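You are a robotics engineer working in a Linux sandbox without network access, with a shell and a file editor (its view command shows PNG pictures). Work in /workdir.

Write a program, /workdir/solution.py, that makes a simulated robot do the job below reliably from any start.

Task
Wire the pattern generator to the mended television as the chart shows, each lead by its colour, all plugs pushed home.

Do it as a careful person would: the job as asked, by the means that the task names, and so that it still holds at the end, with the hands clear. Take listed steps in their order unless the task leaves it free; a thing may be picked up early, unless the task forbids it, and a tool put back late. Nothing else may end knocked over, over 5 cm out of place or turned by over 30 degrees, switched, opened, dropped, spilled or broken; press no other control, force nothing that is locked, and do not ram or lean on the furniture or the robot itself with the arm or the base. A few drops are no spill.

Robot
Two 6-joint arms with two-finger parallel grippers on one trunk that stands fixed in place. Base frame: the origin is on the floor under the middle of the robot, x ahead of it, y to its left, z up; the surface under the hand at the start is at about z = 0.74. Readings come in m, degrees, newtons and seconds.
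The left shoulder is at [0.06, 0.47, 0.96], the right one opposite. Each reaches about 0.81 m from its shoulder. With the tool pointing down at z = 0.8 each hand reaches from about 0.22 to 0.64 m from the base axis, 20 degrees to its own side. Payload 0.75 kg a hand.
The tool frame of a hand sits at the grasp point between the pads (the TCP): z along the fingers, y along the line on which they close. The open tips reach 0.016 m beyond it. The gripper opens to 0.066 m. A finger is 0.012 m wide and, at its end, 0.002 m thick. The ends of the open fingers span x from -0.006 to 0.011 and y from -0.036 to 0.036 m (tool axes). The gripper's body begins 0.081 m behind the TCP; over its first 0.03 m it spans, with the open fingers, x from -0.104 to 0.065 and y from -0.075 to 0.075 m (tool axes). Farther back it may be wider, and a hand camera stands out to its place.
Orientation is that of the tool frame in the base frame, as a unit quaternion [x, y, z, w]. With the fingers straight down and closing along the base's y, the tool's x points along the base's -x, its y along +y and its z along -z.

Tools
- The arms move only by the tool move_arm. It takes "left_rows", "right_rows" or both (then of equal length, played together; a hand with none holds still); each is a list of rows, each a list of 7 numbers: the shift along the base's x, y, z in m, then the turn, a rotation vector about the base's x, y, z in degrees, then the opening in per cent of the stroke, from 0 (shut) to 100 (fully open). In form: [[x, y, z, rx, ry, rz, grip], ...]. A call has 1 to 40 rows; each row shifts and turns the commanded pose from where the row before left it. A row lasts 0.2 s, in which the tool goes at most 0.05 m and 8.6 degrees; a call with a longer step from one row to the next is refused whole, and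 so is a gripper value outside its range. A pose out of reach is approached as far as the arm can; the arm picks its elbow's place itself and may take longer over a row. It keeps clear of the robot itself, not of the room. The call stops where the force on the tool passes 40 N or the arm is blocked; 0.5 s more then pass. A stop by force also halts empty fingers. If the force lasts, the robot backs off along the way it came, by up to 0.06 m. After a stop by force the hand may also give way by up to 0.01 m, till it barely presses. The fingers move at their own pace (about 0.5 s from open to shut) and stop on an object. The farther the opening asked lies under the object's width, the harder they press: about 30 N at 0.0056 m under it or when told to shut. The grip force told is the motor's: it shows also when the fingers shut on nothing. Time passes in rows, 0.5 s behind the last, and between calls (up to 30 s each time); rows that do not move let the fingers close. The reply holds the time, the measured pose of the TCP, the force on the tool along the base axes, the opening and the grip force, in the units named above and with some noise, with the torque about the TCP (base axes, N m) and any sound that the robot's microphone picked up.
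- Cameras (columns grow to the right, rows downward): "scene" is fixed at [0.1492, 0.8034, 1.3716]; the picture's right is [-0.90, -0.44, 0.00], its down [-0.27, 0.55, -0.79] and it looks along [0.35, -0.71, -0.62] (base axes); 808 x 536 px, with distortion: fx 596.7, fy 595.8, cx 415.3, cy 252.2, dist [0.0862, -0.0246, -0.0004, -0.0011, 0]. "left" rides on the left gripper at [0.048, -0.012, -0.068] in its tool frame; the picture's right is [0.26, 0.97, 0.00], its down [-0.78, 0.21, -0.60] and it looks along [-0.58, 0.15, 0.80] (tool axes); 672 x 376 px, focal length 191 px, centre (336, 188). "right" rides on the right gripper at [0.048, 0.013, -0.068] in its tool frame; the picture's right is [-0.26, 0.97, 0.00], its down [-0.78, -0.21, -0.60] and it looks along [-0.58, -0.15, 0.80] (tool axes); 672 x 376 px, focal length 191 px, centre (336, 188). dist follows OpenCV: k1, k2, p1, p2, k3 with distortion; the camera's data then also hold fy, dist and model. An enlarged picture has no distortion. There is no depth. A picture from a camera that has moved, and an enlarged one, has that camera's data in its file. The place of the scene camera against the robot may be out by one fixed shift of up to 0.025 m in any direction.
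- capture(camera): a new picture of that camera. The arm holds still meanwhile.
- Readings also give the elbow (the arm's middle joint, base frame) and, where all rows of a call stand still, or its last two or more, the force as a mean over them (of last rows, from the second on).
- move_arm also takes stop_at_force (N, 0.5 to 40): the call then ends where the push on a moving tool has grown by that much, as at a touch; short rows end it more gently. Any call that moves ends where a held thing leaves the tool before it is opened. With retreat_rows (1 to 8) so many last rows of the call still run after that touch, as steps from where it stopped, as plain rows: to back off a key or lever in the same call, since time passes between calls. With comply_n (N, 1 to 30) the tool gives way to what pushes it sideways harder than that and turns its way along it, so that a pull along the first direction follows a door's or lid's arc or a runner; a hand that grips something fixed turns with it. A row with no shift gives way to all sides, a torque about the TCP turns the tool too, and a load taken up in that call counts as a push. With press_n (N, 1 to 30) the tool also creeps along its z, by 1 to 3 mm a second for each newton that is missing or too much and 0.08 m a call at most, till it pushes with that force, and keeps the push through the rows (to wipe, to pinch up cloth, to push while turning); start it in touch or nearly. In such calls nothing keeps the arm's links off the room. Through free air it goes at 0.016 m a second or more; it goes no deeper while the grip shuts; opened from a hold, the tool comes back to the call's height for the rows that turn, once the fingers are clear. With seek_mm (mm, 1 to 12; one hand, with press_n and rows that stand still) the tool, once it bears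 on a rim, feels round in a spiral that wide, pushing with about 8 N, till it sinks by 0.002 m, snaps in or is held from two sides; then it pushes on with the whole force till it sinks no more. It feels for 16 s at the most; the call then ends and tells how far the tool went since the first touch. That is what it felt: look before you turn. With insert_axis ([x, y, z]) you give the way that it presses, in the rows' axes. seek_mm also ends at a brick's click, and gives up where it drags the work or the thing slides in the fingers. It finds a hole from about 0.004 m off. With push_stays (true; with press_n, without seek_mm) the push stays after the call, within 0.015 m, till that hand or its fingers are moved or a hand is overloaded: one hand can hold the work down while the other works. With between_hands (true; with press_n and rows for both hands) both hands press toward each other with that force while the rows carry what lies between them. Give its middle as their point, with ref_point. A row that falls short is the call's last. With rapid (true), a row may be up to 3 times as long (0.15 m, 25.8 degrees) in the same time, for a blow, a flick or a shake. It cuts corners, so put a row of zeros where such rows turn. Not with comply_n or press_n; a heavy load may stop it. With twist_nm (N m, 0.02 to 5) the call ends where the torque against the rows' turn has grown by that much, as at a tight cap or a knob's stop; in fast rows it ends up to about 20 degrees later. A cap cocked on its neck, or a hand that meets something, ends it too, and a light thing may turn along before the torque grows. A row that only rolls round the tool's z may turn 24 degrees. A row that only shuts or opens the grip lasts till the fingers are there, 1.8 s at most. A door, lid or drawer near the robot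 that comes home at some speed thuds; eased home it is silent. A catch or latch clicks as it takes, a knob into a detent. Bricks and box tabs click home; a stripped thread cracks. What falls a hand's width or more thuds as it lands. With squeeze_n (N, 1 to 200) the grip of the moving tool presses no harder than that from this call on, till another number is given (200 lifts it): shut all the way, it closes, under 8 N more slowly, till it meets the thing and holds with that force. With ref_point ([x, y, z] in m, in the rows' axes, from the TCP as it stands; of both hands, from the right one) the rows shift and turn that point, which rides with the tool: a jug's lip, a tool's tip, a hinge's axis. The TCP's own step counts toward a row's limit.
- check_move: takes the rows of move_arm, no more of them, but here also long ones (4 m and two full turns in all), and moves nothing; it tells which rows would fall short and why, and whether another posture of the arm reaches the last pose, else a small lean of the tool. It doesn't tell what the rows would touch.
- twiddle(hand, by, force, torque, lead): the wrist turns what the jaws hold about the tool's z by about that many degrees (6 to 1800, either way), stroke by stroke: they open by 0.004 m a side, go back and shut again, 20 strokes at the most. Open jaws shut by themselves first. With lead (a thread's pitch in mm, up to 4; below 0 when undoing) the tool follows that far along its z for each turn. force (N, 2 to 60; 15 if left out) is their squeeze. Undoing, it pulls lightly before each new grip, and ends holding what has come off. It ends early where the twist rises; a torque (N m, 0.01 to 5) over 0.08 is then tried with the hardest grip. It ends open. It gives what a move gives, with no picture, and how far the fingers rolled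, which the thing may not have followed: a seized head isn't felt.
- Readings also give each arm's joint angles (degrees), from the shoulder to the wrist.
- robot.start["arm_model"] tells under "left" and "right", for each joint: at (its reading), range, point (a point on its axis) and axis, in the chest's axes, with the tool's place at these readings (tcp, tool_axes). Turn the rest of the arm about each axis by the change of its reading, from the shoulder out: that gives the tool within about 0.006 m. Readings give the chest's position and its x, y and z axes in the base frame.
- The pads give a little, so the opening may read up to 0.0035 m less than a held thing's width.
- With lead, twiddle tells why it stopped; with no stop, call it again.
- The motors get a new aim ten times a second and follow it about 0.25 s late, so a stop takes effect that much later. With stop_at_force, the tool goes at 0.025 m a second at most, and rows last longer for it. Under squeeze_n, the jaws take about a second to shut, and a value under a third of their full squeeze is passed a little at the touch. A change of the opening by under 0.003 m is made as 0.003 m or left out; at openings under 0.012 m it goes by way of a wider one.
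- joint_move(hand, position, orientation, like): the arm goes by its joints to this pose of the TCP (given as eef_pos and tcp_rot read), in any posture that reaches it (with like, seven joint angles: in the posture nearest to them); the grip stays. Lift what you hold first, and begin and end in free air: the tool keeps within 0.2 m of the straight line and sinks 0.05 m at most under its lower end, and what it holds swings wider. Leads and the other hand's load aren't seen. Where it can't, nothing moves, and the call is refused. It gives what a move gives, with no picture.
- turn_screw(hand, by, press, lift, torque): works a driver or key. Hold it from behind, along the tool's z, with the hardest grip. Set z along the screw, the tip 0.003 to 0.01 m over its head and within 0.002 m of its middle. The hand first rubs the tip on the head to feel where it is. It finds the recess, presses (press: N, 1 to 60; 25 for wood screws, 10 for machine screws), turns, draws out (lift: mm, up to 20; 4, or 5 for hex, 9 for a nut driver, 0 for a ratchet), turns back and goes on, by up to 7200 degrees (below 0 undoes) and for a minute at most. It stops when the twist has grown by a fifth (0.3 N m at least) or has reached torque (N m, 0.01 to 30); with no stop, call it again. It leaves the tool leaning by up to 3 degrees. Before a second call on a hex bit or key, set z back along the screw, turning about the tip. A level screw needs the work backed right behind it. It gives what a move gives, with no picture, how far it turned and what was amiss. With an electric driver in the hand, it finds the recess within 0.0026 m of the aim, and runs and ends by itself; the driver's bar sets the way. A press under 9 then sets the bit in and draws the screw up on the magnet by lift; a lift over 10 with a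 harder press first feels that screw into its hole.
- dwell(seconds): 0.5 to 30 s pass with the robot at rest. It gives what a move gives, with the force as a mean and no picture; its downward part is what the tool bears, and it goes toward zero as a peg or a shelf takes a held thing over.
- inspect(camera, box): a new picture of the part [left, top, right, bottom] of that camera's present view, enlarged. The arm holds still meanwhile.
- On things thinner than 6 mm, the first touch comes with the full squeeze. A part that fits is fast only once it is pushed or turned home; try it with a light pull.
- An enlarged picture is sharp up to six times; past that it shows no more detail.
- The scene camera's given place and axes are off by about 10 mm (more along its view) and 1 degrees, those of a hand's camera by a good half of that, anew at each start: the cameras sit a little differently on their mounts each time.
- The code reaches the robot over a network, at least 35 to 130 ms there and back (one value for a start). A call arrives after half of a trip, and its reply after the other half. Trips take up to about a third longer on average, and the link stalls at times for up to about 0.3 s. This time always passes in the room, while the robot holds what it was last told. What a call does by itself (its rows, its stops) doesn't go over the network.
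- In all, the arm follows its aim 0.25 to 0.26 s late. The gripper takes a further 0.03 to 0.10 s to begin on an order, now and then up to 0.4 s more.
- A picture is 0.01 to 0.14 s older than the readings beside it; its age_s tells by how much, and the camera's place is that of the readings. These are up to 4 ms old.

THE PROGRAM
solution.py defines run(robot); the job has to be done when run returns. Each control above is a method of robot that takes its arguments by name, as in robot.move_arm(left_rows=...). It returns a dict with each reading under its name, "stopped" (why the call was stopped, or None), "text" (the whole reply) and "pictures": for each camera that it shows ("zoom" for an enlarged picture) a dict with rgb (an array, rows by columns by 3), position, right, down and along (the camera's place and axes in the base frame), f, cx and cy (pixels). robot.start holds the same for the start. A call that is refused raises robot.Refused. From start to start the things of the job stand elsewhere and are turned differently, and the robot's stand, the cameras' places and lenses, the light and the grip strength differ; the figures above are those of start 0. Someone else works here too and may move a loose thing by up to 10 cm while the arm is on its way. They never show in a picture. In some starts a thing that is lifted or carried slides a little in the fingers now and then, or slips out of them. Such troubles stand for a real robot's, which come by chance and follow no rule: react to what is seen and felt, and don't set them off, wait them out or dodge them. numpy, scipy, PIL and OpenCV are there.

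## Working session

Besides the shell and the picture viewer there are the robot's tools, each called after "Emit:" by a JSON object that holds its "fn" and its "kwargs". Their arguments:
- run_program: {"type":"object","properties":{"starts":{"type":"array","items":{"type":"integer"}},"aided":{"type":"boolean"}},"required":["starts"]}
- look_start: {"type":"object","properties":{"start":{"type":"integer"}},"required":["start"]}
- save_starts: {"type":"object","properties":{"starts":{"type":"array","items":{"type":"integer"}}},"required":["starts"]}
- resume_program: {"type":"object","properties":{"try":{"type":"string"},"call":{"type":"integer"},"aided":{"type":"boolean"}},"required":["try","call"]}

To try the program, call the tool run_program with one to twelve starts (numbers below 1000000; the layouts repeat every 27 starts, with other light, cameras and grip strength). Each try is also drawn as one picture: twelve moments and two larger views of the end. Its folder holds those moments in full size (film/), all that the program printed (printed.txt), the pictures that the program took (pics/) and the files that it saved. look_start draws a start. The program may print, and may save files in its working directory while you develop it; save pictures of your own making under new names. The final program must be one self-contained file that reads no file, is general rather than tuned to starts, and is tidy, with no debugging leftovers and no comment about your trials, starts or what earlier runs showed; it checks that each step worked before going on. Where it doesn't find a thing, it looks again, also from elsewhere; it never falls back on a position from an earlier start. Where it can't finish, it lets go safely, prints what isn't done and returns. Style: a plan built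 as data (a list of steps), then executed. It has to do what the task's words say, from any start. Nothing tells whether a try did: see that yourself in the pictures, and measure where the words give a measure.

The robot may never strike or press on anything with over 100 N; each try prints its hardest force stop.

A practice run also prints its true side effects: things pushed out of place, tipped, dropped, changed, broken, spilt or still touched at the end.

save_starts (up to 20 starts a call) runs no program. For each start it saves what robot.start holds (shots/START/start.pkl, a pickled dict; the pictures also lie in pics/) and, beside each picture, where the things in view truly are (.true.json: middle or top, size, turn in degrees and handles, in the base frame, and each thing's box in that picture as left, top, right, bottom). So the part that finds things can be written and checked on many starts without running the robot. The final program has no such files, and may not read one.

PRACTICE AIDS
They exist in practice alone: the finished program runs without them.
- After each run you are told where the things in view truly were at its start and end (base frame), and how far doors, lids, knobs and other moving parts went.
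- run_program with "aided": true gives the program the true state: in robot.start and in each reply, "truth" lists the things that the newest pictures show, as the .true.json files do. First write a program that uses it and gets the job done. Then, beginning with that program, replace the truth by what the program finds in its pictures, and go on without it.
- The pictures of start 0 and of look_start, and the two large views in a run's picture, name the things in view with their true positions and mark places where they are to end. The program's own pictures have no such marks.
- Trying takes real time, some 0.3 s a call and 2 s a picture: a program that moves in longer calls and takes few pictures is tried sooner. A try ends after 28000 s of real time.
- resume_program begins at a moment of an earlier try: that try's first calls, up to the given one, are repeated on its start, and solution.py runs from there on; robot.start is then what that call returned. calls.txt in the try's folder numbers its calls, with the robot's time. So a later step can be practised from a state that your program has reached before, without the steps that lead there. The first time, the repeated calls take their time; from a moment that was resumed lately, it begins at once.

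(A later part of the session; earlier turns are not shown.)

```bash
cd /workdir/dev && wc -l *.py mk.sh && cat mk.sh && cat head.py v_core.py v_panel.py
```

```text
    25 an10.py
    31 an11.py
     9 an13.py
    16 an15.py
    19 an7.py
    22 an8.py
    18 an9.py
    26 e1.py
    22 e10.py
    30 e2.py
    31 e3.py
    23 e4.py
    14 e5.py
    18 e6.py
    77 e7.py
    22 e8.py
    14 e9.py
    15 fit_black.py
    18 fit_fing.py
    24 fit_fing2.py
    52 fit_fing3.py
    27 fit_kin0.py
    21 fit_kin1.py
    35 fit_kin2.py
    20 fit_pan0.py
    27 fit_pan1.py
    34 fit_pan2.py
    43 fit_plug.py
    21 fric.py
     9 fric2.py
    11 head.py
    26 kin.py
    23 lay.py
     7 ld.py
    49 lib0.py
    11 mont.py
   503 old_job.py
    14 plot.py
    20 rec.py
    35 replay.py
    14 shc.py
    17 shc2.py
    20 shw.py
     9 sv.py
    15 t_arm.py
    13 t_chart.py
    26 t_det.py
    18 t_plan.py
    16 t_vp.py
    28 tr.py
    37 util.py
   302 v_arm.py
   302 v_bench.py
   205 v_core.py
    79 v_hand.py
   635 v_job.py
   134 v_panel.py
   192 v_plug.py
     6 mk.sh
  3530 total
#!/bin/bash
cd /workdir/dev
P="head.py v_core.py v_panel.py v_hand.py v_arm.py v_bench.py"
for f in v_plug.py v_job.py; do [ -f $f ] && P="$P $f"; done
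(for f in $P "$@" rec.py; do cat $f; echo; echo; done) > ../solution.py
python -c "import ast;ast.parse(open('../solution.py').read())"
import cv2
import numpy as np
from scipy.optimize import least_squares
from scipy.spatial.transform import Rotation


def dev_log(*a):  #D
    DEV.append(("note", a))  #D


DEV = []  #D
# ---------------------------------------------------------------- geometry

def rot(axis, degrees):
    return Rotation.from_euler(axis, degrees, degrees=True).as_matrix()


def turn(vector):
    return cv2.Rodrigues(np.array(vector, float))[0]


def rotvec(matrix):
    return Rotation.from_matrix(matrix).as_rotvec()


def unit(v):
    return v / np.maximum(np.linalg.norm(v, axis=-1, keepdims=True), 1e-12)


def frame(axes=None, origin=(0, 0, 0)):
    T = np.eye(4)
    T[:3, :3] = np.eye(3) if axes is None else axes
    T[:3, 3] = origin
    return T


def inv(T):
    return frame(T[:3, :3].T, -T[:3, :3].T @ T[:3, 3])


def apply(T, points):
    return np.asarray(points, float) @ T[:3, :3].T + T[:3, 3]


def nudge(T, change):
    """T shifted (m) and turned (rad) in its own axes."""
    return T @ frame(turn(change[3:]), change[:3])


def gap(a, b):
    """The shift and the turn, in the outer axes, that lead from pose a to pose b."""
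    return np.concatenate([b[:3, 3] - a[:3, 3], rotvec(b[:3, :3] @ a[:3, :3].T)])


def moved_by(T, way):
    """T shifted, and perhaps turned about its own origin, in the outer axes."""
    axes = T[:3, :3] if len(way) == 3 else turn(way[3:]) @ T[:3, :3]
    return frame(axes, T[:3, 3] + way[:3])


def grid_of(*axes):
    return np.stack(np.meshgrid(*axes, indexing="ij"), -1).reshape(-1, len(axes)).astype(float)


def heading_of(T):
    return np.degrees(np.arctan2(T[1, 0], T[0, 0]))


# ---------------------------------------------------------------- pictures

class View:
    """One picture. Points are given in the camera's axes: right, down, along."""

    def __init__(self, picture):
        self.rgb = np.ascontiguousarray(picture["rgb"][..., :3])
        self.f = float(picture["f"])
        self.centre = np.array([picture["cx"], picture["cy"]], float) - 0.5
        self.size = np.array(self.rgb.shape[1::-1])
        self.image = self.rgb.astype(np.float32)
        self.tone = np.sqrt(self.image + 4)
        self._slopes, self._free = {}, None
        self.visible = lambda points: points[..., 2] > 0.01

    def project(self, points):
        return self.centre + self.f * points[..., :2] / np.maximum(points[..., 2:], 1e-3)

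    def rays(self, pixels):
        flat = (np.asarray(pixels, float) - self.centre) / self.f
        return np.concatenate([flat, np.ones(flat.shape[:-1] + (1,))], -1)

    def inside(self, pixels, margin=2):
        return np.all((pixels >= margin) & (pixels < self.size - 1 - margin), -1)

    @staticmethod
    def sample(image, pixels):
        flat = np.asarray(pixels, np.float32).reshape(-1, 2)
        padded = np.zeros((-(-max(len(flat), 1) // 512) * 512, 2), np.float32)
        padded[:len(flat)] = flat
        got = cv2.remap(image, padded.reshape(-1, 512, 2), None, cv2.INTER_LINEAR,
                        borderMode=cv2.BORDER_REPLICATE)
        return got.reshape((-1,) + image.shape[2:])[:len(flat)].reshape(
            pixels.shape[:-1] + image.shape[2:])

    def free(self):
        """A mask of the pixels that look past the hand."""
        if self._free is None:
            w, h = self.size
            pixels = np.dstack(np.meshgrid(np.arange(1.5, w, 4), np.arange(1.5, h, 4)))
            coarse = self.visible(0.3 * self.rays(pixels)).astype(np.float32)
            self._free = cv2.resize(cv2.erode(coarse, np.ones((3, 3))), (w, h))
        return self._free

    def flat(self, plane, shape, image):
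        """The image on a grid whose pixel (column, row, 1) lies at plane @ that, and what is seen of it."""
        lens = np.array([[self.f, 0, self.centre[0]], [0, self.f, self.centre[1]], [0, 0, 1]])
        flags = cv2.INTER_LINEAR | cv2.WARP_INVERSE_MAP
        size = (int(shape[1]), int(shape[0]))
        ahead = np.add.outer(plane[2, 1] * np.arange(size[1]), plane[2, 0] * np.arange(size[0])) > -plane[2, 2]
        seen = cv2.warpPerspective(self.free(), lens @ plane, size, flags=flags) > 0.99
        return (cv2.warpPerspective(image, lens @ plane, size, flags=flags, borderMode=cv2.BORDER_REPLICATE),
                (seen & ahead).astype(np.float32))

    def edge_strength(self, pixels, normals, blur, half=0.25):
        """0 to 1: how clearly an edge with these normals runs through these pixels."""
        if blur not in self._slopes:
            smooth = cv2.GaussianBlur(self.tone, (0, 0), blur)
            gx = cv2.Sobel(smooth, -1, 1, 0) * (blur / 8)
            gy = cv2.Sobel(smooth, -1, 0, 1) * (blur / 8)
            self._slopes[blur] = np.dstack([(gx * gx - gy * gy).sum(2), 2 * (gx * gy).sum(2),
                                            (gx * gx + gy * gy).sum(2)])
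        g = self.sample(self._slopes[blur], pixels)
        nx, ny = normals[..., 0], normals[..., 1]
        across = np.maximum(g[..., 0] * (nx * nx - ny * ny) + g[..., 1] * 2 * nx * ny, 0)
        size = np.sqrt(g[..., 2])
        return (across / (g[..., 2] + 1e-6)) ** 2 * size / (size + half) * self.inside(pixels)

    def find_edges(self, pixels, normals, reach):
        """Offset along each normal to the clearest edge near by, and that edge's strength."""
        steps = np.arange(-int(reach) - 2, int(reach) + 3, 0.5)
        line = pixels[:, None] + normals[:, None] * steps[:, None]
        side = normals[:, None, ::-1] * [1, -1]
        profile = sum(self.sample(self.image, line + side * k) for k in (-1, 0, 1)) / 3
        slope = np.linalg.norm(profile[:, 4:] - profile[:, :-4], axis=-1)
        level = np.sqrt((profile[:, 4:] + profile[:, :-4]).mean(-1) / 2 + 10)
        steps = steps[2:-2]
        peak = (slope[:, 1:-1] >= slope[:, :-2]) & (slope[:, 1:-1] > slope[:, 2:])
        strength = slope / level
        liking = strength / (strength + 2) * np.exp(-0.5 * (steps / (0.7 * reach)) ** 2)
        best = (liking[:, 1:-1] * peak).argmax(1) + 1
        rows = np.arange(len(pixels))
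        a, b, c = (slope[rows, best + k] for k in (-1, 0, 1))
        fine = np.clip(0.5 * (a - c) / np.minimum(a - 2 * b + c, -1e-6), -1, 1)
        return steps[best] + 0.5 * fine, strength[rows, best] * peak[rows, best - 1]


def outline_in(view, points, tangents):
    """Pixels and picture normals of an outline given by points and tangents."""
    pixels = view.project(points)
    along = unit(view.project(points + 1e-4 * tangents) - pixels)
    return pixels, along[..., ::-1] * [1, -1]


def fit_outline(views, outline, start, prior, reaches, visible=None):
    """Fit the parameters of outline(x) -> (points, tangents) to the edges in the views.

    prior(x) gives residuals in standard deviations. Returns the parameters and, for each
    view and outline point, 1 where an edge was met, 0 where not and nan where it is hidden.
    """
    x = np.array(start, float)
    for reach in reaches:
        points, tangents = outline(x)
        free = points[:, 2] > 0.01
        if visible is not None:
            free &= visible(points)
        found = []
        for view in views:
            pixels, normals = outline_in(view, points, tangents)
            offset, strength = view.find_edges(pixels, normals, reach)
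            seen = free & view.inside(pixels)
            weight = seen * (strength > 0.45) * strength / (strength + 1)
            found.append((pixels + normals * offset[:, None], normals, weight, seen))

        def misses(x):
            points = outline(x)[0]
            return np.concatenate([((view.project(points) - target) * normals).sum(1)
                                   for view, (target, normals, _, _) in zip(views, found)])

        weights = np.concatenate([f[2] for f in found])
        scale = max(0.5, reach / 4)
        steps = 1e-5 * np.eye(len(x))
        miss, pull = misses(x), prior(x)
        J = np.stack([(misses(x + s) - miss) / 1e-5 for s in steps], 1)
        P = np.stack([(prior(x + s) - pull) / 1e-5 for s in steps], 1)
        move = np.zeros(len(x))
        for _ in range(8):
            w = weights / (1 + ((miss + J @ move) / scale) ** 2) / (2 * scale) ** 2
            move = -np.linalg.solve((J.T * w) @ J + P.T @ P, (J.T * w) @ miss + P.T @ pull)
        x = x + move
    met = (np.abs(misses(x)) < 1.2) & (weights > 0)
    seen = np.concatenate([f[3] for f in found])
    return x, np.where(seen, met, np.nan).reshape(len(views), -1)


def share(met):
    """Share of the visible outline points that met an edge."""
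    return np.nansum(met) / max(np.isfinite(met).sum(), 1)


def segment(a, b, count):
    a, b = np.array(a, float), np.array(b, float)
    share_along = (np.arange(count)[:, None] + 0.5) / count
    return a + (b - a) * share_along, np.tile(unit(b - a), (count, 1))


def joined(parts):
    return tuple(np.concatenate(column) for column in zip(*parts))
# ---------------------------------------------------------------- socket panels

PAINT = {"yellow": (200, 170, 30), "white": (205, 205, 205), "red": (180, 45, 40),
         "black": (35, 35, 38), "grey": (110, 110, 122)}
DISC, SOCKET_HEIGHT = 9.68, 55


class Panel:
    """The face of a device. Its axes: x into the face, y to the left, z up; sizes in mm."""

    def __init__(self, size, rim, ground, ink, sockets, patches, words, bulk):
        self.width, self.top = size
        self.sockets, self.patches, self.bulk = sockets, patches, bulk
        half, (depth, low, high) = self.width / 2, rim
        parts = [self._line((half, low), (half, high), 14, depth),
                 self._line((-half, low), (-half, high), 14, depth),
                 self._line((half, low), (-half, low), 20, depth),
                 self._line((half, high), (-half, high), 30, depth)]
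        for y, _ in sockets.values():
            angle = np.linspace(0, 2 * np.pi, 28, endpoint=False)
            spoke = np.stack([0 * angle, np.cos(angle), np.sin(angle)], 1)
            parts.append((([0, y, SOCKET_HEIGHT] + DISC * spoke) / 1000, np.cross(spoke, [1, 0, 0])))
        for y0, y1, z0, z1, _ in patches:
            count = int((y0 - y1) / 3)
            parts += [self._line((y0, z0), (y1, z0), count), self._line((y0, z1), (y1, z1), count),
                      self._line((y0, z0), (y0, z1), 5), self._line((y1, z0), (y1, z1), 5)]
        self.outline = joined(parts)
        self.template = self._draw(ground, ink, words)

    @staticmethod
    def _line(a, b, count, depth=0):
        return segment(np.r_[depth, a] / 1000, np.r_[depth, b] / 1000, count)

    def _draw(self, ground, ink, words):
        """The face as seen from the front, one pixel to the millimetre."""
        def at(y, z):
            return round(4 * (self.width / 2 - y)), round(4 * (self.top - z))

        face = np.full((4 * self.top, 4 * self.width, 3), ground, np.uint8)
        for y0, y1, z0, z1, paint in self.patches:
            cv2.rectangle(face, at(y0, z0), at(y1, z1), paint, -1)
        for y0, y1, z0, z1 in words:
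            cv2.rectangle(face, at(y0, z0), at(y1, z1), (ground + ink) // 2 * np.ones(3), -1)
        for y, colour in self.sockets.values():
            cv2.circle(face, at(y, SOCKET_HEIGHT), round(4 * DISC), PAINT[colour], -1)
            cv2.circle(face, at(y, SOCKET_HEIGHT), 10, (25, 25, 25), -1)
        return cv2.resize(face, (self.width, self.top), interpolation=cv2.INTER_AREA)

    def socket(self, name):
        """Frame of a socket's mouth in the panel's axes."""
        return frame(origin=np.array([0, self.sockets[name][0], SOCKET_HEIGHT]) / 1000)

    @staticmethod
    def _detail(image):
        image = image.astype(np.float32)
        tone = np.sqrt(cv2.GaussianBlur(image, (0, 0), 0.8) + 4)
        tone = cv2.transform(tone, np.eye(3) - 0.2)
        return tone - cv2.GaussianBlur(tone, (0, 0), 7)

    def search(self, view, guess, margin, scales, turns):
        """Likely poses of the face in the camera's axes, by matching its look, best first."""
        small = cv2.resize(self.template, None, fx=0.5, fy=0.5, interpolation=cv2.INTER_AREA)
        template = self._detail(small)[1:-1, 1:-1]
        whole = (template ** 2).sum()
        shape = (self.top // 2 + margin[1], self.width // 2 + margin[0])
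        grid = np.array([[0, 0, 0], [-2, 0, self.width / 2 + margin[0] - 1],
                         [0, -2, self.top + margin[1] - 1], [0, 0, 1000]]) / 1000
        middle = frame(origin=(0, 0, SOCKET_HEIGHT / 1000))
        blur = max(0.3, 0.0007 * view.f / np.linalg.norm(guess[:3, 3]))
        smooth = cv2.GaussianBlur(view.image, (0, 0), blur)
        matches = []
        for angles in turns:
            for scale in scales:
                pose = guess @ middle @ frame(rot("xyz", angles))
                pose[:3, 3] *= scale
                pose = pose @ inv(middle)
                image, seen = view.flat((pose @ grid)[:3], shape, smooth)
                detail = self._detail(image) * cv2.erode(seen, np.ones((3, 3)))[..., None]
                fit = cv2.matchTemplate(detail, template, cv2.TM_CCORR)
                power = cv2.boxFilter(np.einsum("ijk,ijk->ij", detail, detail), -1, template.shape[1::-1],
                                      anchor=(0, 0), normalize=False)[:fit.shape[0], :fit.shape[1]]
                _, score, _, (col, row) = cv2.minMaxLoc(fit / np.sqrt((power + 0.05 * whole) * whole))
                shift = np.array([0, margin[0] - 2 * (col - 1), margin[1] - 2 * (row - 1)]) / 1000
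                matches.append((score, pose @ frame(origin=shift)))
        return sorted(matches, key=lambda m: -m[0])

    def track(self, view, guess):
        """Likely poses of a face that lies within millimetres of the guess and may be partly hidden."""
        shifts = grid_of([-3, 0, 3], np.arange(-6, 6.1, 1), np.arange(-6, 6.1, 1.5)) / 1000
        pixels, normals = outline_in(view, apply(guess, self.outline[0] + shifts[:, None]),
                                     self.outline[1] @ guess[:3, :3].T)
        blur = round(max(1.0, 0.0005 * view.f / np.linalg.norm(apply(guess, (0, 0, SOCKET_HEIGHT / 1000)))), 1)
        score = (view.edge_strength(pixels, normals, blur) * view.sample(view.free(), pixels)).mean(1)
        return [guess @ frame(origin=shifts[k]) for k in np.argsort(-score)[:2]] + [guess]

    def refine(self, view, guess, slack, least_seen):
        """Pose of the face fitted to its edges, and the share of them that were met."""
        middle = frame(origin=(0, 0, SOCKET_HEIGHT / 1000))

        def pose(x):
            return nudge(guess @ middle, x) @ inv(middle)

        def outline(x):
            T = pose(x)
            return apply(T, self.outline[0]), self.outline[1] @ T[:3, :3].T

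        per_mm = 0.001 * view.f / np.linalg.norm((guess @ middle)[:3, 3])
        reaches = np.maximum(np.array([3, 2.5, 2, 1.5, 1, 0.6, 0.5]) * per_mm, 2)
        spread = np.array([0.01, 0.01, 0.01, slack, slack, slack])
        x, met = fit_outline([view], outline, np.zeros(6), lambda x: x / spread, reaches, view.visible)
        return pose(x), np.nansum(met) / max(np.isfinite(met).sum(), least_seen * met.size)


BARS = ((190, 175, 40), (40, 170, 175), (50, 150, 55), (165, 60, 165), (170, 50, 50), (50, 55, 170))
PANELS = {
    "generator": Panel(
        size=(220, 95), rim=(0.0, 0.0, 95.1), ground=175, ink=35,
        sockets={"VIDEO": (75, "yellow"), "LEFT": (40, "white"), "RIGHT": (5, "red"),
                 "RF OUT": (-40, "black"), "SYNC": (-80, "grey")},
        patches=[(89.4 - 7.56 * k, 81.84 - 7.56 * k, 9.55, 26.55, paint)
                 for k, paint in enumerate(BARS)],
        words=[(89, 60, 70, 77), (51, 27, 70, 77), (19, -10, 70, 77), (-26, -55, 70, 76),
               (-67, -93, 70, 77), (28, -95, 14, 22)],
        bulk=[((0, -110, 0), (152, 110, 96))]),
    "television": Panel(
        size=(218, 89), rim=(0.4, 1.3, 88.8), ground=45, ink=205,
        sockets={"AERIAL": (85, "black"), "VIDEO": (40, "yellow"), "LEFT": (5, "white"),
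                 "RIGHT": (-30, "red"), "PHONES": (-80, "grey")},
        patches=[(0.15, -96.8, 6.2, 32.85, (175, 175, 175))],
        words=[(100, 71, 69, 75), (55, 26, 69, 76), (17, -7, 69, 76), (-15, -44, 69, 76),
               (-64, -95, 69, 75), (92, 45, 16, 24)],
        bulk=[((0, -109, 0), (90, 109, 88)), ((35, -90, 0), (272, 90, 185)),
              ((90, -132, 0), (272, 132, 244))]),
}
```

```bash
cd /workdir/dev && cat v_hand.py v_arm.py
```

```text
# ---------------------------------------------------------------- the hand's own shape

STROKE = 0.066
TIP_Z, TIP_HALF, TIP_THICK = 0.016, 0.00492, 0.00195
FRONT_SLOPE, REAR_SLOPE, OUTER_SLOPE, INNER_SLOPE = 0.203, 0.36, 0.436, 0.10


def nominal_mount(side):
    """The hand camera's frame in the fingers' axes as the data sheet has it."""
    s = 1 if side == "left" else -1
    along = unit(np.array([-0.5767, 0.1533 * s, 0.8024]))
    right = np.array([0.2567 * s, 0.9665, 0])
    right = unit(right - along * (right @ along))
    return frame(np.stack([right, np.cross(along, right), along], 1), (0.0475, -0.0125 * s, -0.0675))


def finger_outline(width):
    """Outline of the open fingers as the hand camera sees it, in the fingers' axes."""
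    parts = []
    for s in (-1, 1):
        tip = np.array([0, s * width / 2, TIP_Z])
        rear, front = tip - [TIP_HALF, 0, 0], tip + [TIP_HALF, s * TIP_THICK, 0]
        parts += [segment(tip + [0.9 * TIP_HALF, 0, 0], tip - [0.9 * TIP_HALF, 0, 0], 16),
                  segment(rear, rear + 0.05 * np.array([-REAR_SLOPE, s * INNER_SLOPE, -1]), 30),
                  segment(front, front + 0.035 * np.array([FRONT_SLOPE, s * OUTER_SLOPE, -1]), 30)]
    return joined(parts)


def fit_mount(side, views, width):
    """Where the camera truly sits against its fingers, and the share of edges met."""
    nominal = nominal_mount(side)
    points, tangents = finger_outline(width)

    def mount(x):
        return frame(origin=x[:3]) @ nominal @ frame(turn(x[3:]))

    def outline(x):
        T = inv(mount(x))
        return apply(T, points), tangents @ T[:3, :3].T

    steps = np.arange(-0.024, 0.0241, 0.0012)
    shifts = np.stack(np.meshgrid(steps, steps, steps), -1).reshape(-1, 3)
    P, t = outline(np.zeros(6))
    moved = P[::4] - (shifts @ nominal[:3, :3])[:, None]
    score = views[0].edge_strength(*outline_in(views[0], moved, t[::4]), blur=1.5).mean(1)
    spread = np.array([0.007, 0.007, 0.007, 0.005, 0.005, 0.005])
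    fits = []
    for k in np.argsort(-score)[:4]:
        x, _ = fit_outline(views[:1], outline, np.r_[shifts[k], 0, 0, 0], lambda x: x / spread, (4, 3, 2))
        x, met = fit_outline(views, outline, x, lambda x: x / spread, (4, 3, 2, 2))
        fits.append((mount(x), share(met)))
    return max(fits, key=lambda f: f[1])


def past_fingers(mount, width, margin=0.0008):
    """A test for points in the camera's axes: true where no finger stands before them."""
    solids = []
    for s in (-1, 1):
        for low, high, front, rear, outer in (
                (-0.036, TIP_Z, (TIP_HALF, FRONT_SLOPE), (TIP_HALF, REAR_SLOPE), (TIP_THICK, OUTER_SLOPE)),
                (-0.09, -0.034, (0.0205, 0), (0.028, 0), (0.0245, 0))):
            normals = np.array([[0, 0, 1], [0, 0, -1], [1, 0, front[1]], [-1, 0, rear[1]],
                                [0, s, outer[1]], [0, -s, -INNER_SLOPE]])
            limits = np.array([high, -low, front[0] + front[1] * TIP_Z, rear[0] + rear[1] * TIP_Z,
                               width / 2 + outer[0] + outer[1] * TIP_Z,
                               -width / 2 - INNER_SLOPE * TIP_Z]) + margin
            solids.append((normals @ mount[:3, :3], limits - normals @ mount[:3, 3]))

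    def visible(points):
        clear = points[..., 2] > 0.01
        for normals, room in solids:
            rate = (points @ normals.T).astype(np.float32)
            reach = room.astype(np.float32) / np.where(np.abs(rate) < 1e-9, 1e-9, rate)
            enter = np.where(rate < 0, reach, 0).max(-1)
            leave = np.where(rate >= 0, reach, 1).min(-1)
            clear &= enter >= np.minimum(leave, 1)
        return clear

    return visible
# ---------------------------------------------------------------- arms

JOINTS = [0, 1, 3, 4, 5, 6]
FINGERS = frame(origin=(0.0025, 0, 0.0005))
PLAY = np.radians([0.1, 0.75, 0.33, 0.13, 0.13, 0.1])
STIFFNESS = np.array([70, 280, 450, 55, 115, 10])
LONGEST_LEAD = 0.062
ROW_SHIFT, ROW_TURN = 0.03, np.radians(6.5)


class Trouble(Exception):
    """A step did not work out."""


class Arm:
    """Kinematics of one arm. Angles are in radians; poses are those of the fingers."""

    def __init__(self, model, chest):
        self.at = np.radians(model["at"])[JOINTS]
        self.points = apply(chest, np.array(model["point"])[JOINTS])
        self.axes = unit(np.array(model["axis"], float)[JOINTS] @ chest[:3, :3].T)
        self.tip = chest @ frame(turn(rotvec(np.array(model["tool_axes"]).T)), model["tcp"]) @ FINGERS
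        self.low, self.high = (np.radians(model["range"])[JOINTS] + [0.1, -0.1]).T
        self.low[2:5] = np.maximum(self.low[2:5], np.radians([22, -125, 16]))
        self.high[3] = np.radians(125)
        self.twist = np.zeros((6, 4, 4))
        self.twist[:, :3, :3] = np.cross(np.eye(3), self.axes[:, None])
        self.twist[:, :3, 3] = np.cross(self.points, self.axes)
        self.square = self.twist @ self.twist

    def links(self, q):
        angle = (q - self.at)[:, None, None]
        links = np.eye(4) + np.sin(angle) * self.twist + (1 - np.cos(angle)) * self.square
        for j in range(1, 6):
            links[j] = links[j - 1] @ links[j]
        return links

    def pose(self, q):
        return self.links(q)[5] @ self.tip

    def spread(self, q):
        """The pose, a point on each joint's axis, and the Jacobian."""
        links = self.links(q)
        pose = links[5] @ self.tip
        axes = np.einsum("jab,jb->ja", links[:, :3, :3], self.axes)
        points = np.einsum("jab,jb->ja", links[:, :3, :3], self.points) + links[:, :3, 3]
        return pose, points, np.vstack([np.cross(axes, pose[:3, 3] - points).T, axes.T])

    def nearest(self, pose, q, rounds=25):
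        """Angles for the pose, found from q on, and whether they reach it."""
        weights = np.array([1, 1, 1, 0.2, 0.2, 0.2])
        for _ in range(rounds):
            now, _, J = self.spread(q)
            miss = gap(now, pose) * weights
            if miss @ miss < 1e-10:
                return q, True
            J = J * weights[:, None]
            step = np.linalg.solve(J.T @ J + 1e-5 * np.eye(6), J.T @ miss)
            q = q + step * min(1, 0.5 / np.abs(step).max())
        return q, False

    def solve(self, pose, near=None):
        """Angles for the pose in the everyday posture, well inside the ranges, or None."""
        if near is None:
            out = apply(pose, (0, 0, -0.2)) - self.points[1]
            swing = -np.arctan2(out[1], out[0])
            near = np.array([swing, 0.4, 1.4, 0, 1.0, 0])
            near[5] = rotvec(self.pose(near)[:3, :3].T @ pose[:3, :3])[2] * -1
        q, reached = self.nearest(pose, near)
        if q[4] < 0:
            q = q * [1, 1, 1, 1, -1, 1] + [0, 0, 0, np.pi, 0, np.pi]
        q = (q + np.pi) % (2 * np.pi) - np.pi
        return q if reached and np.all((q > self.low) & (q < self.high)) else None


class Hand:
    """One arm with its gripper and camera. Its angles are the motors' plus learnt offsets."""

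    def __init__(self, robot, side):
        self.robot, self.side = robot, side
        self.sign = 1 if side == "left" else -1
        start = robot.start
        chest = frame(np.array(start["chest axes"], float).T, start["chest position"])
        self.arm = Arm(start["arm_model"][side], chest)
        self.offsets, self.lag, self.strain = np.zeros(6), np.zeros(6), np.zeros(6)
        self.mount = nominal_mount(side)
        self.opening, self.heard = STROKE, ""
        self.lens = View(start["pictures"][side])
        self.note(start)

    def note(self, reply):
        def read(name):
            return np.array(reply[f"{self.side}_{name}"], float)

        told = frame(Rotation.from_quat(read("tcp_rot")).as_matrix(), read("eef_pos")) @ FINGERS
        self.motors = self.arm.nearest(told, np.radians(read("joint angles"))[JOINTS], 3)[0]
        self.width, self.force = float(read("grip_width")), read("ft_force")

    @property
    def q(self):
        return self.motors + self.offsets

    @property
    def pose(self):
        return self.arm.pose(self.q)

    def camera(self, view=None):
        """The camera's frame now, or when it took the view."""
        return self.arm.pose((view or self).motors + self.offsets) @ self.mount

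    # -- pictures

    def look(self, points=None, margin=0.0):
        """The whole picture, or the part of it around these points, enlarged."""
        if points is None:
            reply = self.robot.capture(camera=self.side)
        else:
            near = apply(inv(self.camera()), points)
            near[:, 2] = np.maximum(near[:, 2], 0.02)
            pixels, rim = self.lens.project(near), margin * self.lens.f / near[:, 2:]
            size = self.lens.size
            low, high = np.clip((pixels - rim).min(0), 0, size), np.clip((pixels + rim).max(0), 0, size)
            half = size / 2 * np.clip(((high - low) / size).max(), 1 / 6, 1)
            middle = np.clip((low + high) / 2, half, size - half)
            box = [int(round(v)) for v in np.r_[middle - half, middle + half]]
            reply = self.robot.inspect(camera=self.side, box=box)
        self.heard += str(reply.get("heard") or "")
        view = View(reply["pictures"][self.side if points is None else "zoom"])
        view.motors = self.motors
        view.visible = past_fingers(self.mount, self.width)
        return view

    # -- moves

    def send(self, rows):
        rows = [[*map(float, row), 100 * self.opening / STROKE] for row in rows]
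        reply = self.robot.move_arm(**{f"{self.side}_rows": rows})
        self.note(reply)
        self.heard += str(reply.get("heard") or "")
        return reply

    def grip(self, opening):
        self.opening = float(np.clip(opening, 0, STROKE))
        if self.send(np.zeros((2, 6)))["stopped"]:
            self.lag, self.strain = np.zeros(6), np.zeros(6)

    def command(self, aims, rest=2):
        """Lead the motors' aim through these angles. True unless the move was stopped."""
        poses = [self.arm.pose(q - self.offsets) @ inv(FINGERS) for q in [self.q + self.lag + self.strain, *aims]]
        rows = []
        for a, b in zip(poses, poses[1:]):
            step = gap(a, b)
            parts = int(max(np.linalg.norm(step[:3]) / 0.049, np.linalg.norm(step[3:]) / 0.148)) + 1
            rows += [np.r_[step[:3], np.degrees(step[3:])] / parts] * parts
        rows += [np.zeros(6)] * rest
        for first in range(0, len(rows), 40):
            if self.send(rows[first:first + 40])["stopped"]:
                self.lag, self.strain = np.zeros(6), np.zeros(6)
                return False
        return True

    def follow(self, path):
        """Run through these angles, leading each joint by its friction. True unless stopped."""
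        aims, lag = [], self.lag
        for before, target in zip([self.q, *path], path):
            lag = np.clip(lag + 4 * (target - before), -PLAY, PLAY)
            aims.append(target + lag)
        if not self.command(aims):
            return False
        self.lag, self.strain = lag, np.zeros(6)
        return True

    def jacobian(self, point):
        now, _, J = self.arm.spread(self.q)
        J[:3] += np.cross(J[3:].T, now[:3, :3] @ point).T
        return J

    def step_toward(self, pose, point, axis, along, across, spin):
        """The joints' turn that makes good these shares of what the hand's point lacks of the pose."""
        now, weights = self.pose, np.array([1, 1, 1, 0.1, 0.1, 0.1])
        miss = apply(pose, point) - apply(now, point)
        wanted = np.r_[across * miss + (along - across) * axis * (miss @ axis), spin * gap(now, pose)[3:]]
        J = self.jacobian(point) * weights[:, None]
        return np.linalg.solve(J.T @ J + 2e-5 * np.eye(6), J.T @ (wanted * weights))

    def creep(self, pose, point, axis, gain=0.4):
        """One small step of this point of the hand along the axis, to where the pose has it.

        A miss across the axis is only partly made good, since the joints move in small jerks.
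        """
        step = self.step_toward(pose, point, axis, 1, gain, 0.6 * gain)
        turning = np.clip(np.abs(step) / np.radians(0.15), 0, 1) * [0, 1, 1, 0, 0, 0]
        lag = self.lag + turning * (np.sign(step) * PLAY - self.lag)
        aim = self.q + step + lag + self.strain
        if not self.command([aim], rest=1):
            return False
        self.lag, self.strain = lag, aim - lag - self.q
        return True

    def held_back(self, point, axis):
        """How far something keeps this point of the hand short of its aim."""
        return self.jacobian(point)[:3] @ self.strain @ axis

    def push(self, pose, point, axis, forces, feeling=0.0):
        """Press the point along the axis with one force after another, yielding after each.

        The joints are unequally soft, so each one's aim is led by its own share of the load.
        With feeling (N), the point is also urged sideways to where the pose has it.
        """
        trim = np.zeros(6)
        for force in forces:
            trim += self.step_toward(pose, point, axis, 0, 0.5, 0.5)
            miss = apply(pose, point) - apply(self.pose, point)
            miss -= axis * (miss @ axis)
            urge = feeling * miss / max(np.linalg.norm(miss), 0.0007)
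            load = trim + (force * axis + urge) @ self.jacobian(point)[:3] / STIFFNESS
            levers = self.jacobian(np.zeros(3))[:3]
            while np.linalg.norm(levers @ load) > LONGEST_LEAD:
                load *= [0.97, 0.998, 0.998, 0.998, 0.998, 0.998]
            start, aim = self.q + self.lag + self.strain, self.q + self.lag + load
            if not self.command([start + (aim - start) * part for part in (1 / 3, 2 / 3, 1)]):
                return
            self.strain = aim - self.lag - self.q
            dev_log("strain", self.q, self.strain, self.jacobian(np.zeros(3)), self.force)  #D
            yield force

    def relax(self):
        """Take the load off the joints without moving them."""
        self.lag, self.strain = np.zeros(6), self.strain + self.lag
        if self.command([self.q + self.strain * part for part in (0.75, 0.5, 0.25, 0)]):
            self.strain = np.zeros(6)

    def line(self, pose, start=None, stride=ROW_SHIFT):
        """Angles along the straight way to the pose, or None where the arm can't keep to it."""
        q = self.q if start is None else start
        begin = self.arm.pose(q)
        way = gap(begin, pose)
        count = int(max(np.linalg.norm(way[:3]) / stride, np.linalg.norm(way[3:]) / ROW_TURN)) + 1
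        path = []
        for part in np.arange(1, count + 1) / count:
            after, reached = self.arm.nearest(moved_by(begin, way * part), q)
            if not reached or np.abs(after - q).max() > 0.6:
                return None
            path.append(after)
            q = after
        return path

    def swing(self, start, end, stride=ROW_SHIFT):
        """Angles along the even turn of all joints from start to end."""
        poses = [self.arm.pose(start + (end - start) * part) for part in np.linspace(0, 1, 5)]
        steps = np.array([gap(a, b) for a, b in zip(poses, poses[1:])])
        count = int(4 * max(np.linalg.norm(steps[:, :3], axis=1).max() / stride,
                            np.linalg.norm(steps[:, 3:], axis=1).max() / ROW_TURN)) + 1
        return [start + (end - start) * k / count for k in range(1, count + 1)]

    def slide(self, pose, stride=ROW_SHIFT):
        path = self.line(pose, stride=stride)
        if path is None:
            raise Trouble("the arm can't keep to the straight way")
        return self.follow(path)


def reaching(point, heading, tilt, roll=0):
    """Fingers at the point, tilted toward the heading, with the camera on that side."""
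    return frame(rot("z", heading) @ rot("x", roll) @ rot("y", -tilt) @ np.diag([1, -1, -1]), point)


# ---------------------------------------------------------------- room to move

BODY_BALLS = np.vstack([
    [(0.05, 0, -0.07, 0.022), (0.04, 0, -0.1, 0.024), (-0.055, 0, -0.11, 0.024),
     (0, 0, -0.13, 0.042), (0, 0, -0.17, 0.04), (0, 0, -0.205, 0.042)],
    grid_of([-0.088], [-0.011, 0.011], [-0.099, -0.118], [0.022]),
    grid_of([-0.03, 0.03], np.linspace(-0.072, 0.072, 7), [-0.085, -0.114], [0.005]),
    grid_of([0], [-0.072, -0.045, 0.045, 0.072], [-0.085, -0.114], [0.005])])


def hand_balls(width):
    """Balls (x, y, z, radius) on the hand's outer edges, in the fingers' axes; its body's first."""
    back, s, edge = grid_of([0.002, 0.012, 0.024, 0.038, 0.053, 0.075], [-1, 1], [-1, 1]).T
    x = edge * (TIP_HALF + np.where(edge > 0, FRONT_SLOPE, REAR_SLOPE) * back - 0.002)
    y = s * (width / 2 + OUTER_SLOPE * np.minimum(back, 0.056))
    return np.vstack([BODY_BALLS, np.c_[x, y, TIP_Z - back, np.full(len(x), 0.0025)]])


def arm_balls(hand, q, width, extra=()):
    """The balls of hand and forearm in the room."""
    pose, points, _ = hand.arm.spread(q)
    own = np.vstack([hand_balls(width), np.reshape(extra, (-1, 4))])
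    forearm = points[4] + (points[3] - points[4]) * np.arange(1, 5)[:, None] / 2
    return np.vstack([np.c_[apply(pose, own[:, :3]), own[:, 3]], np.c_[forearm, [0.04] * 4]])


def room_left(balls, boxes):
    """Least distance between the balls and the boxes (pose, low corner, high corner)."""
    least = np.inf
    for pose, low, high in boxes:
        inside = (balls[:, :3] - pose[:3, 3]) @ pose[:3, :3]
        out = np.maximum(low - inside, inside - high)
        away = np.linalg.norm(np.maximum(out, 0), axis=1) + np.minimum(out.max(1), 0)
        least = min(least, (away - balls[:, 3]).min())
    return least
```

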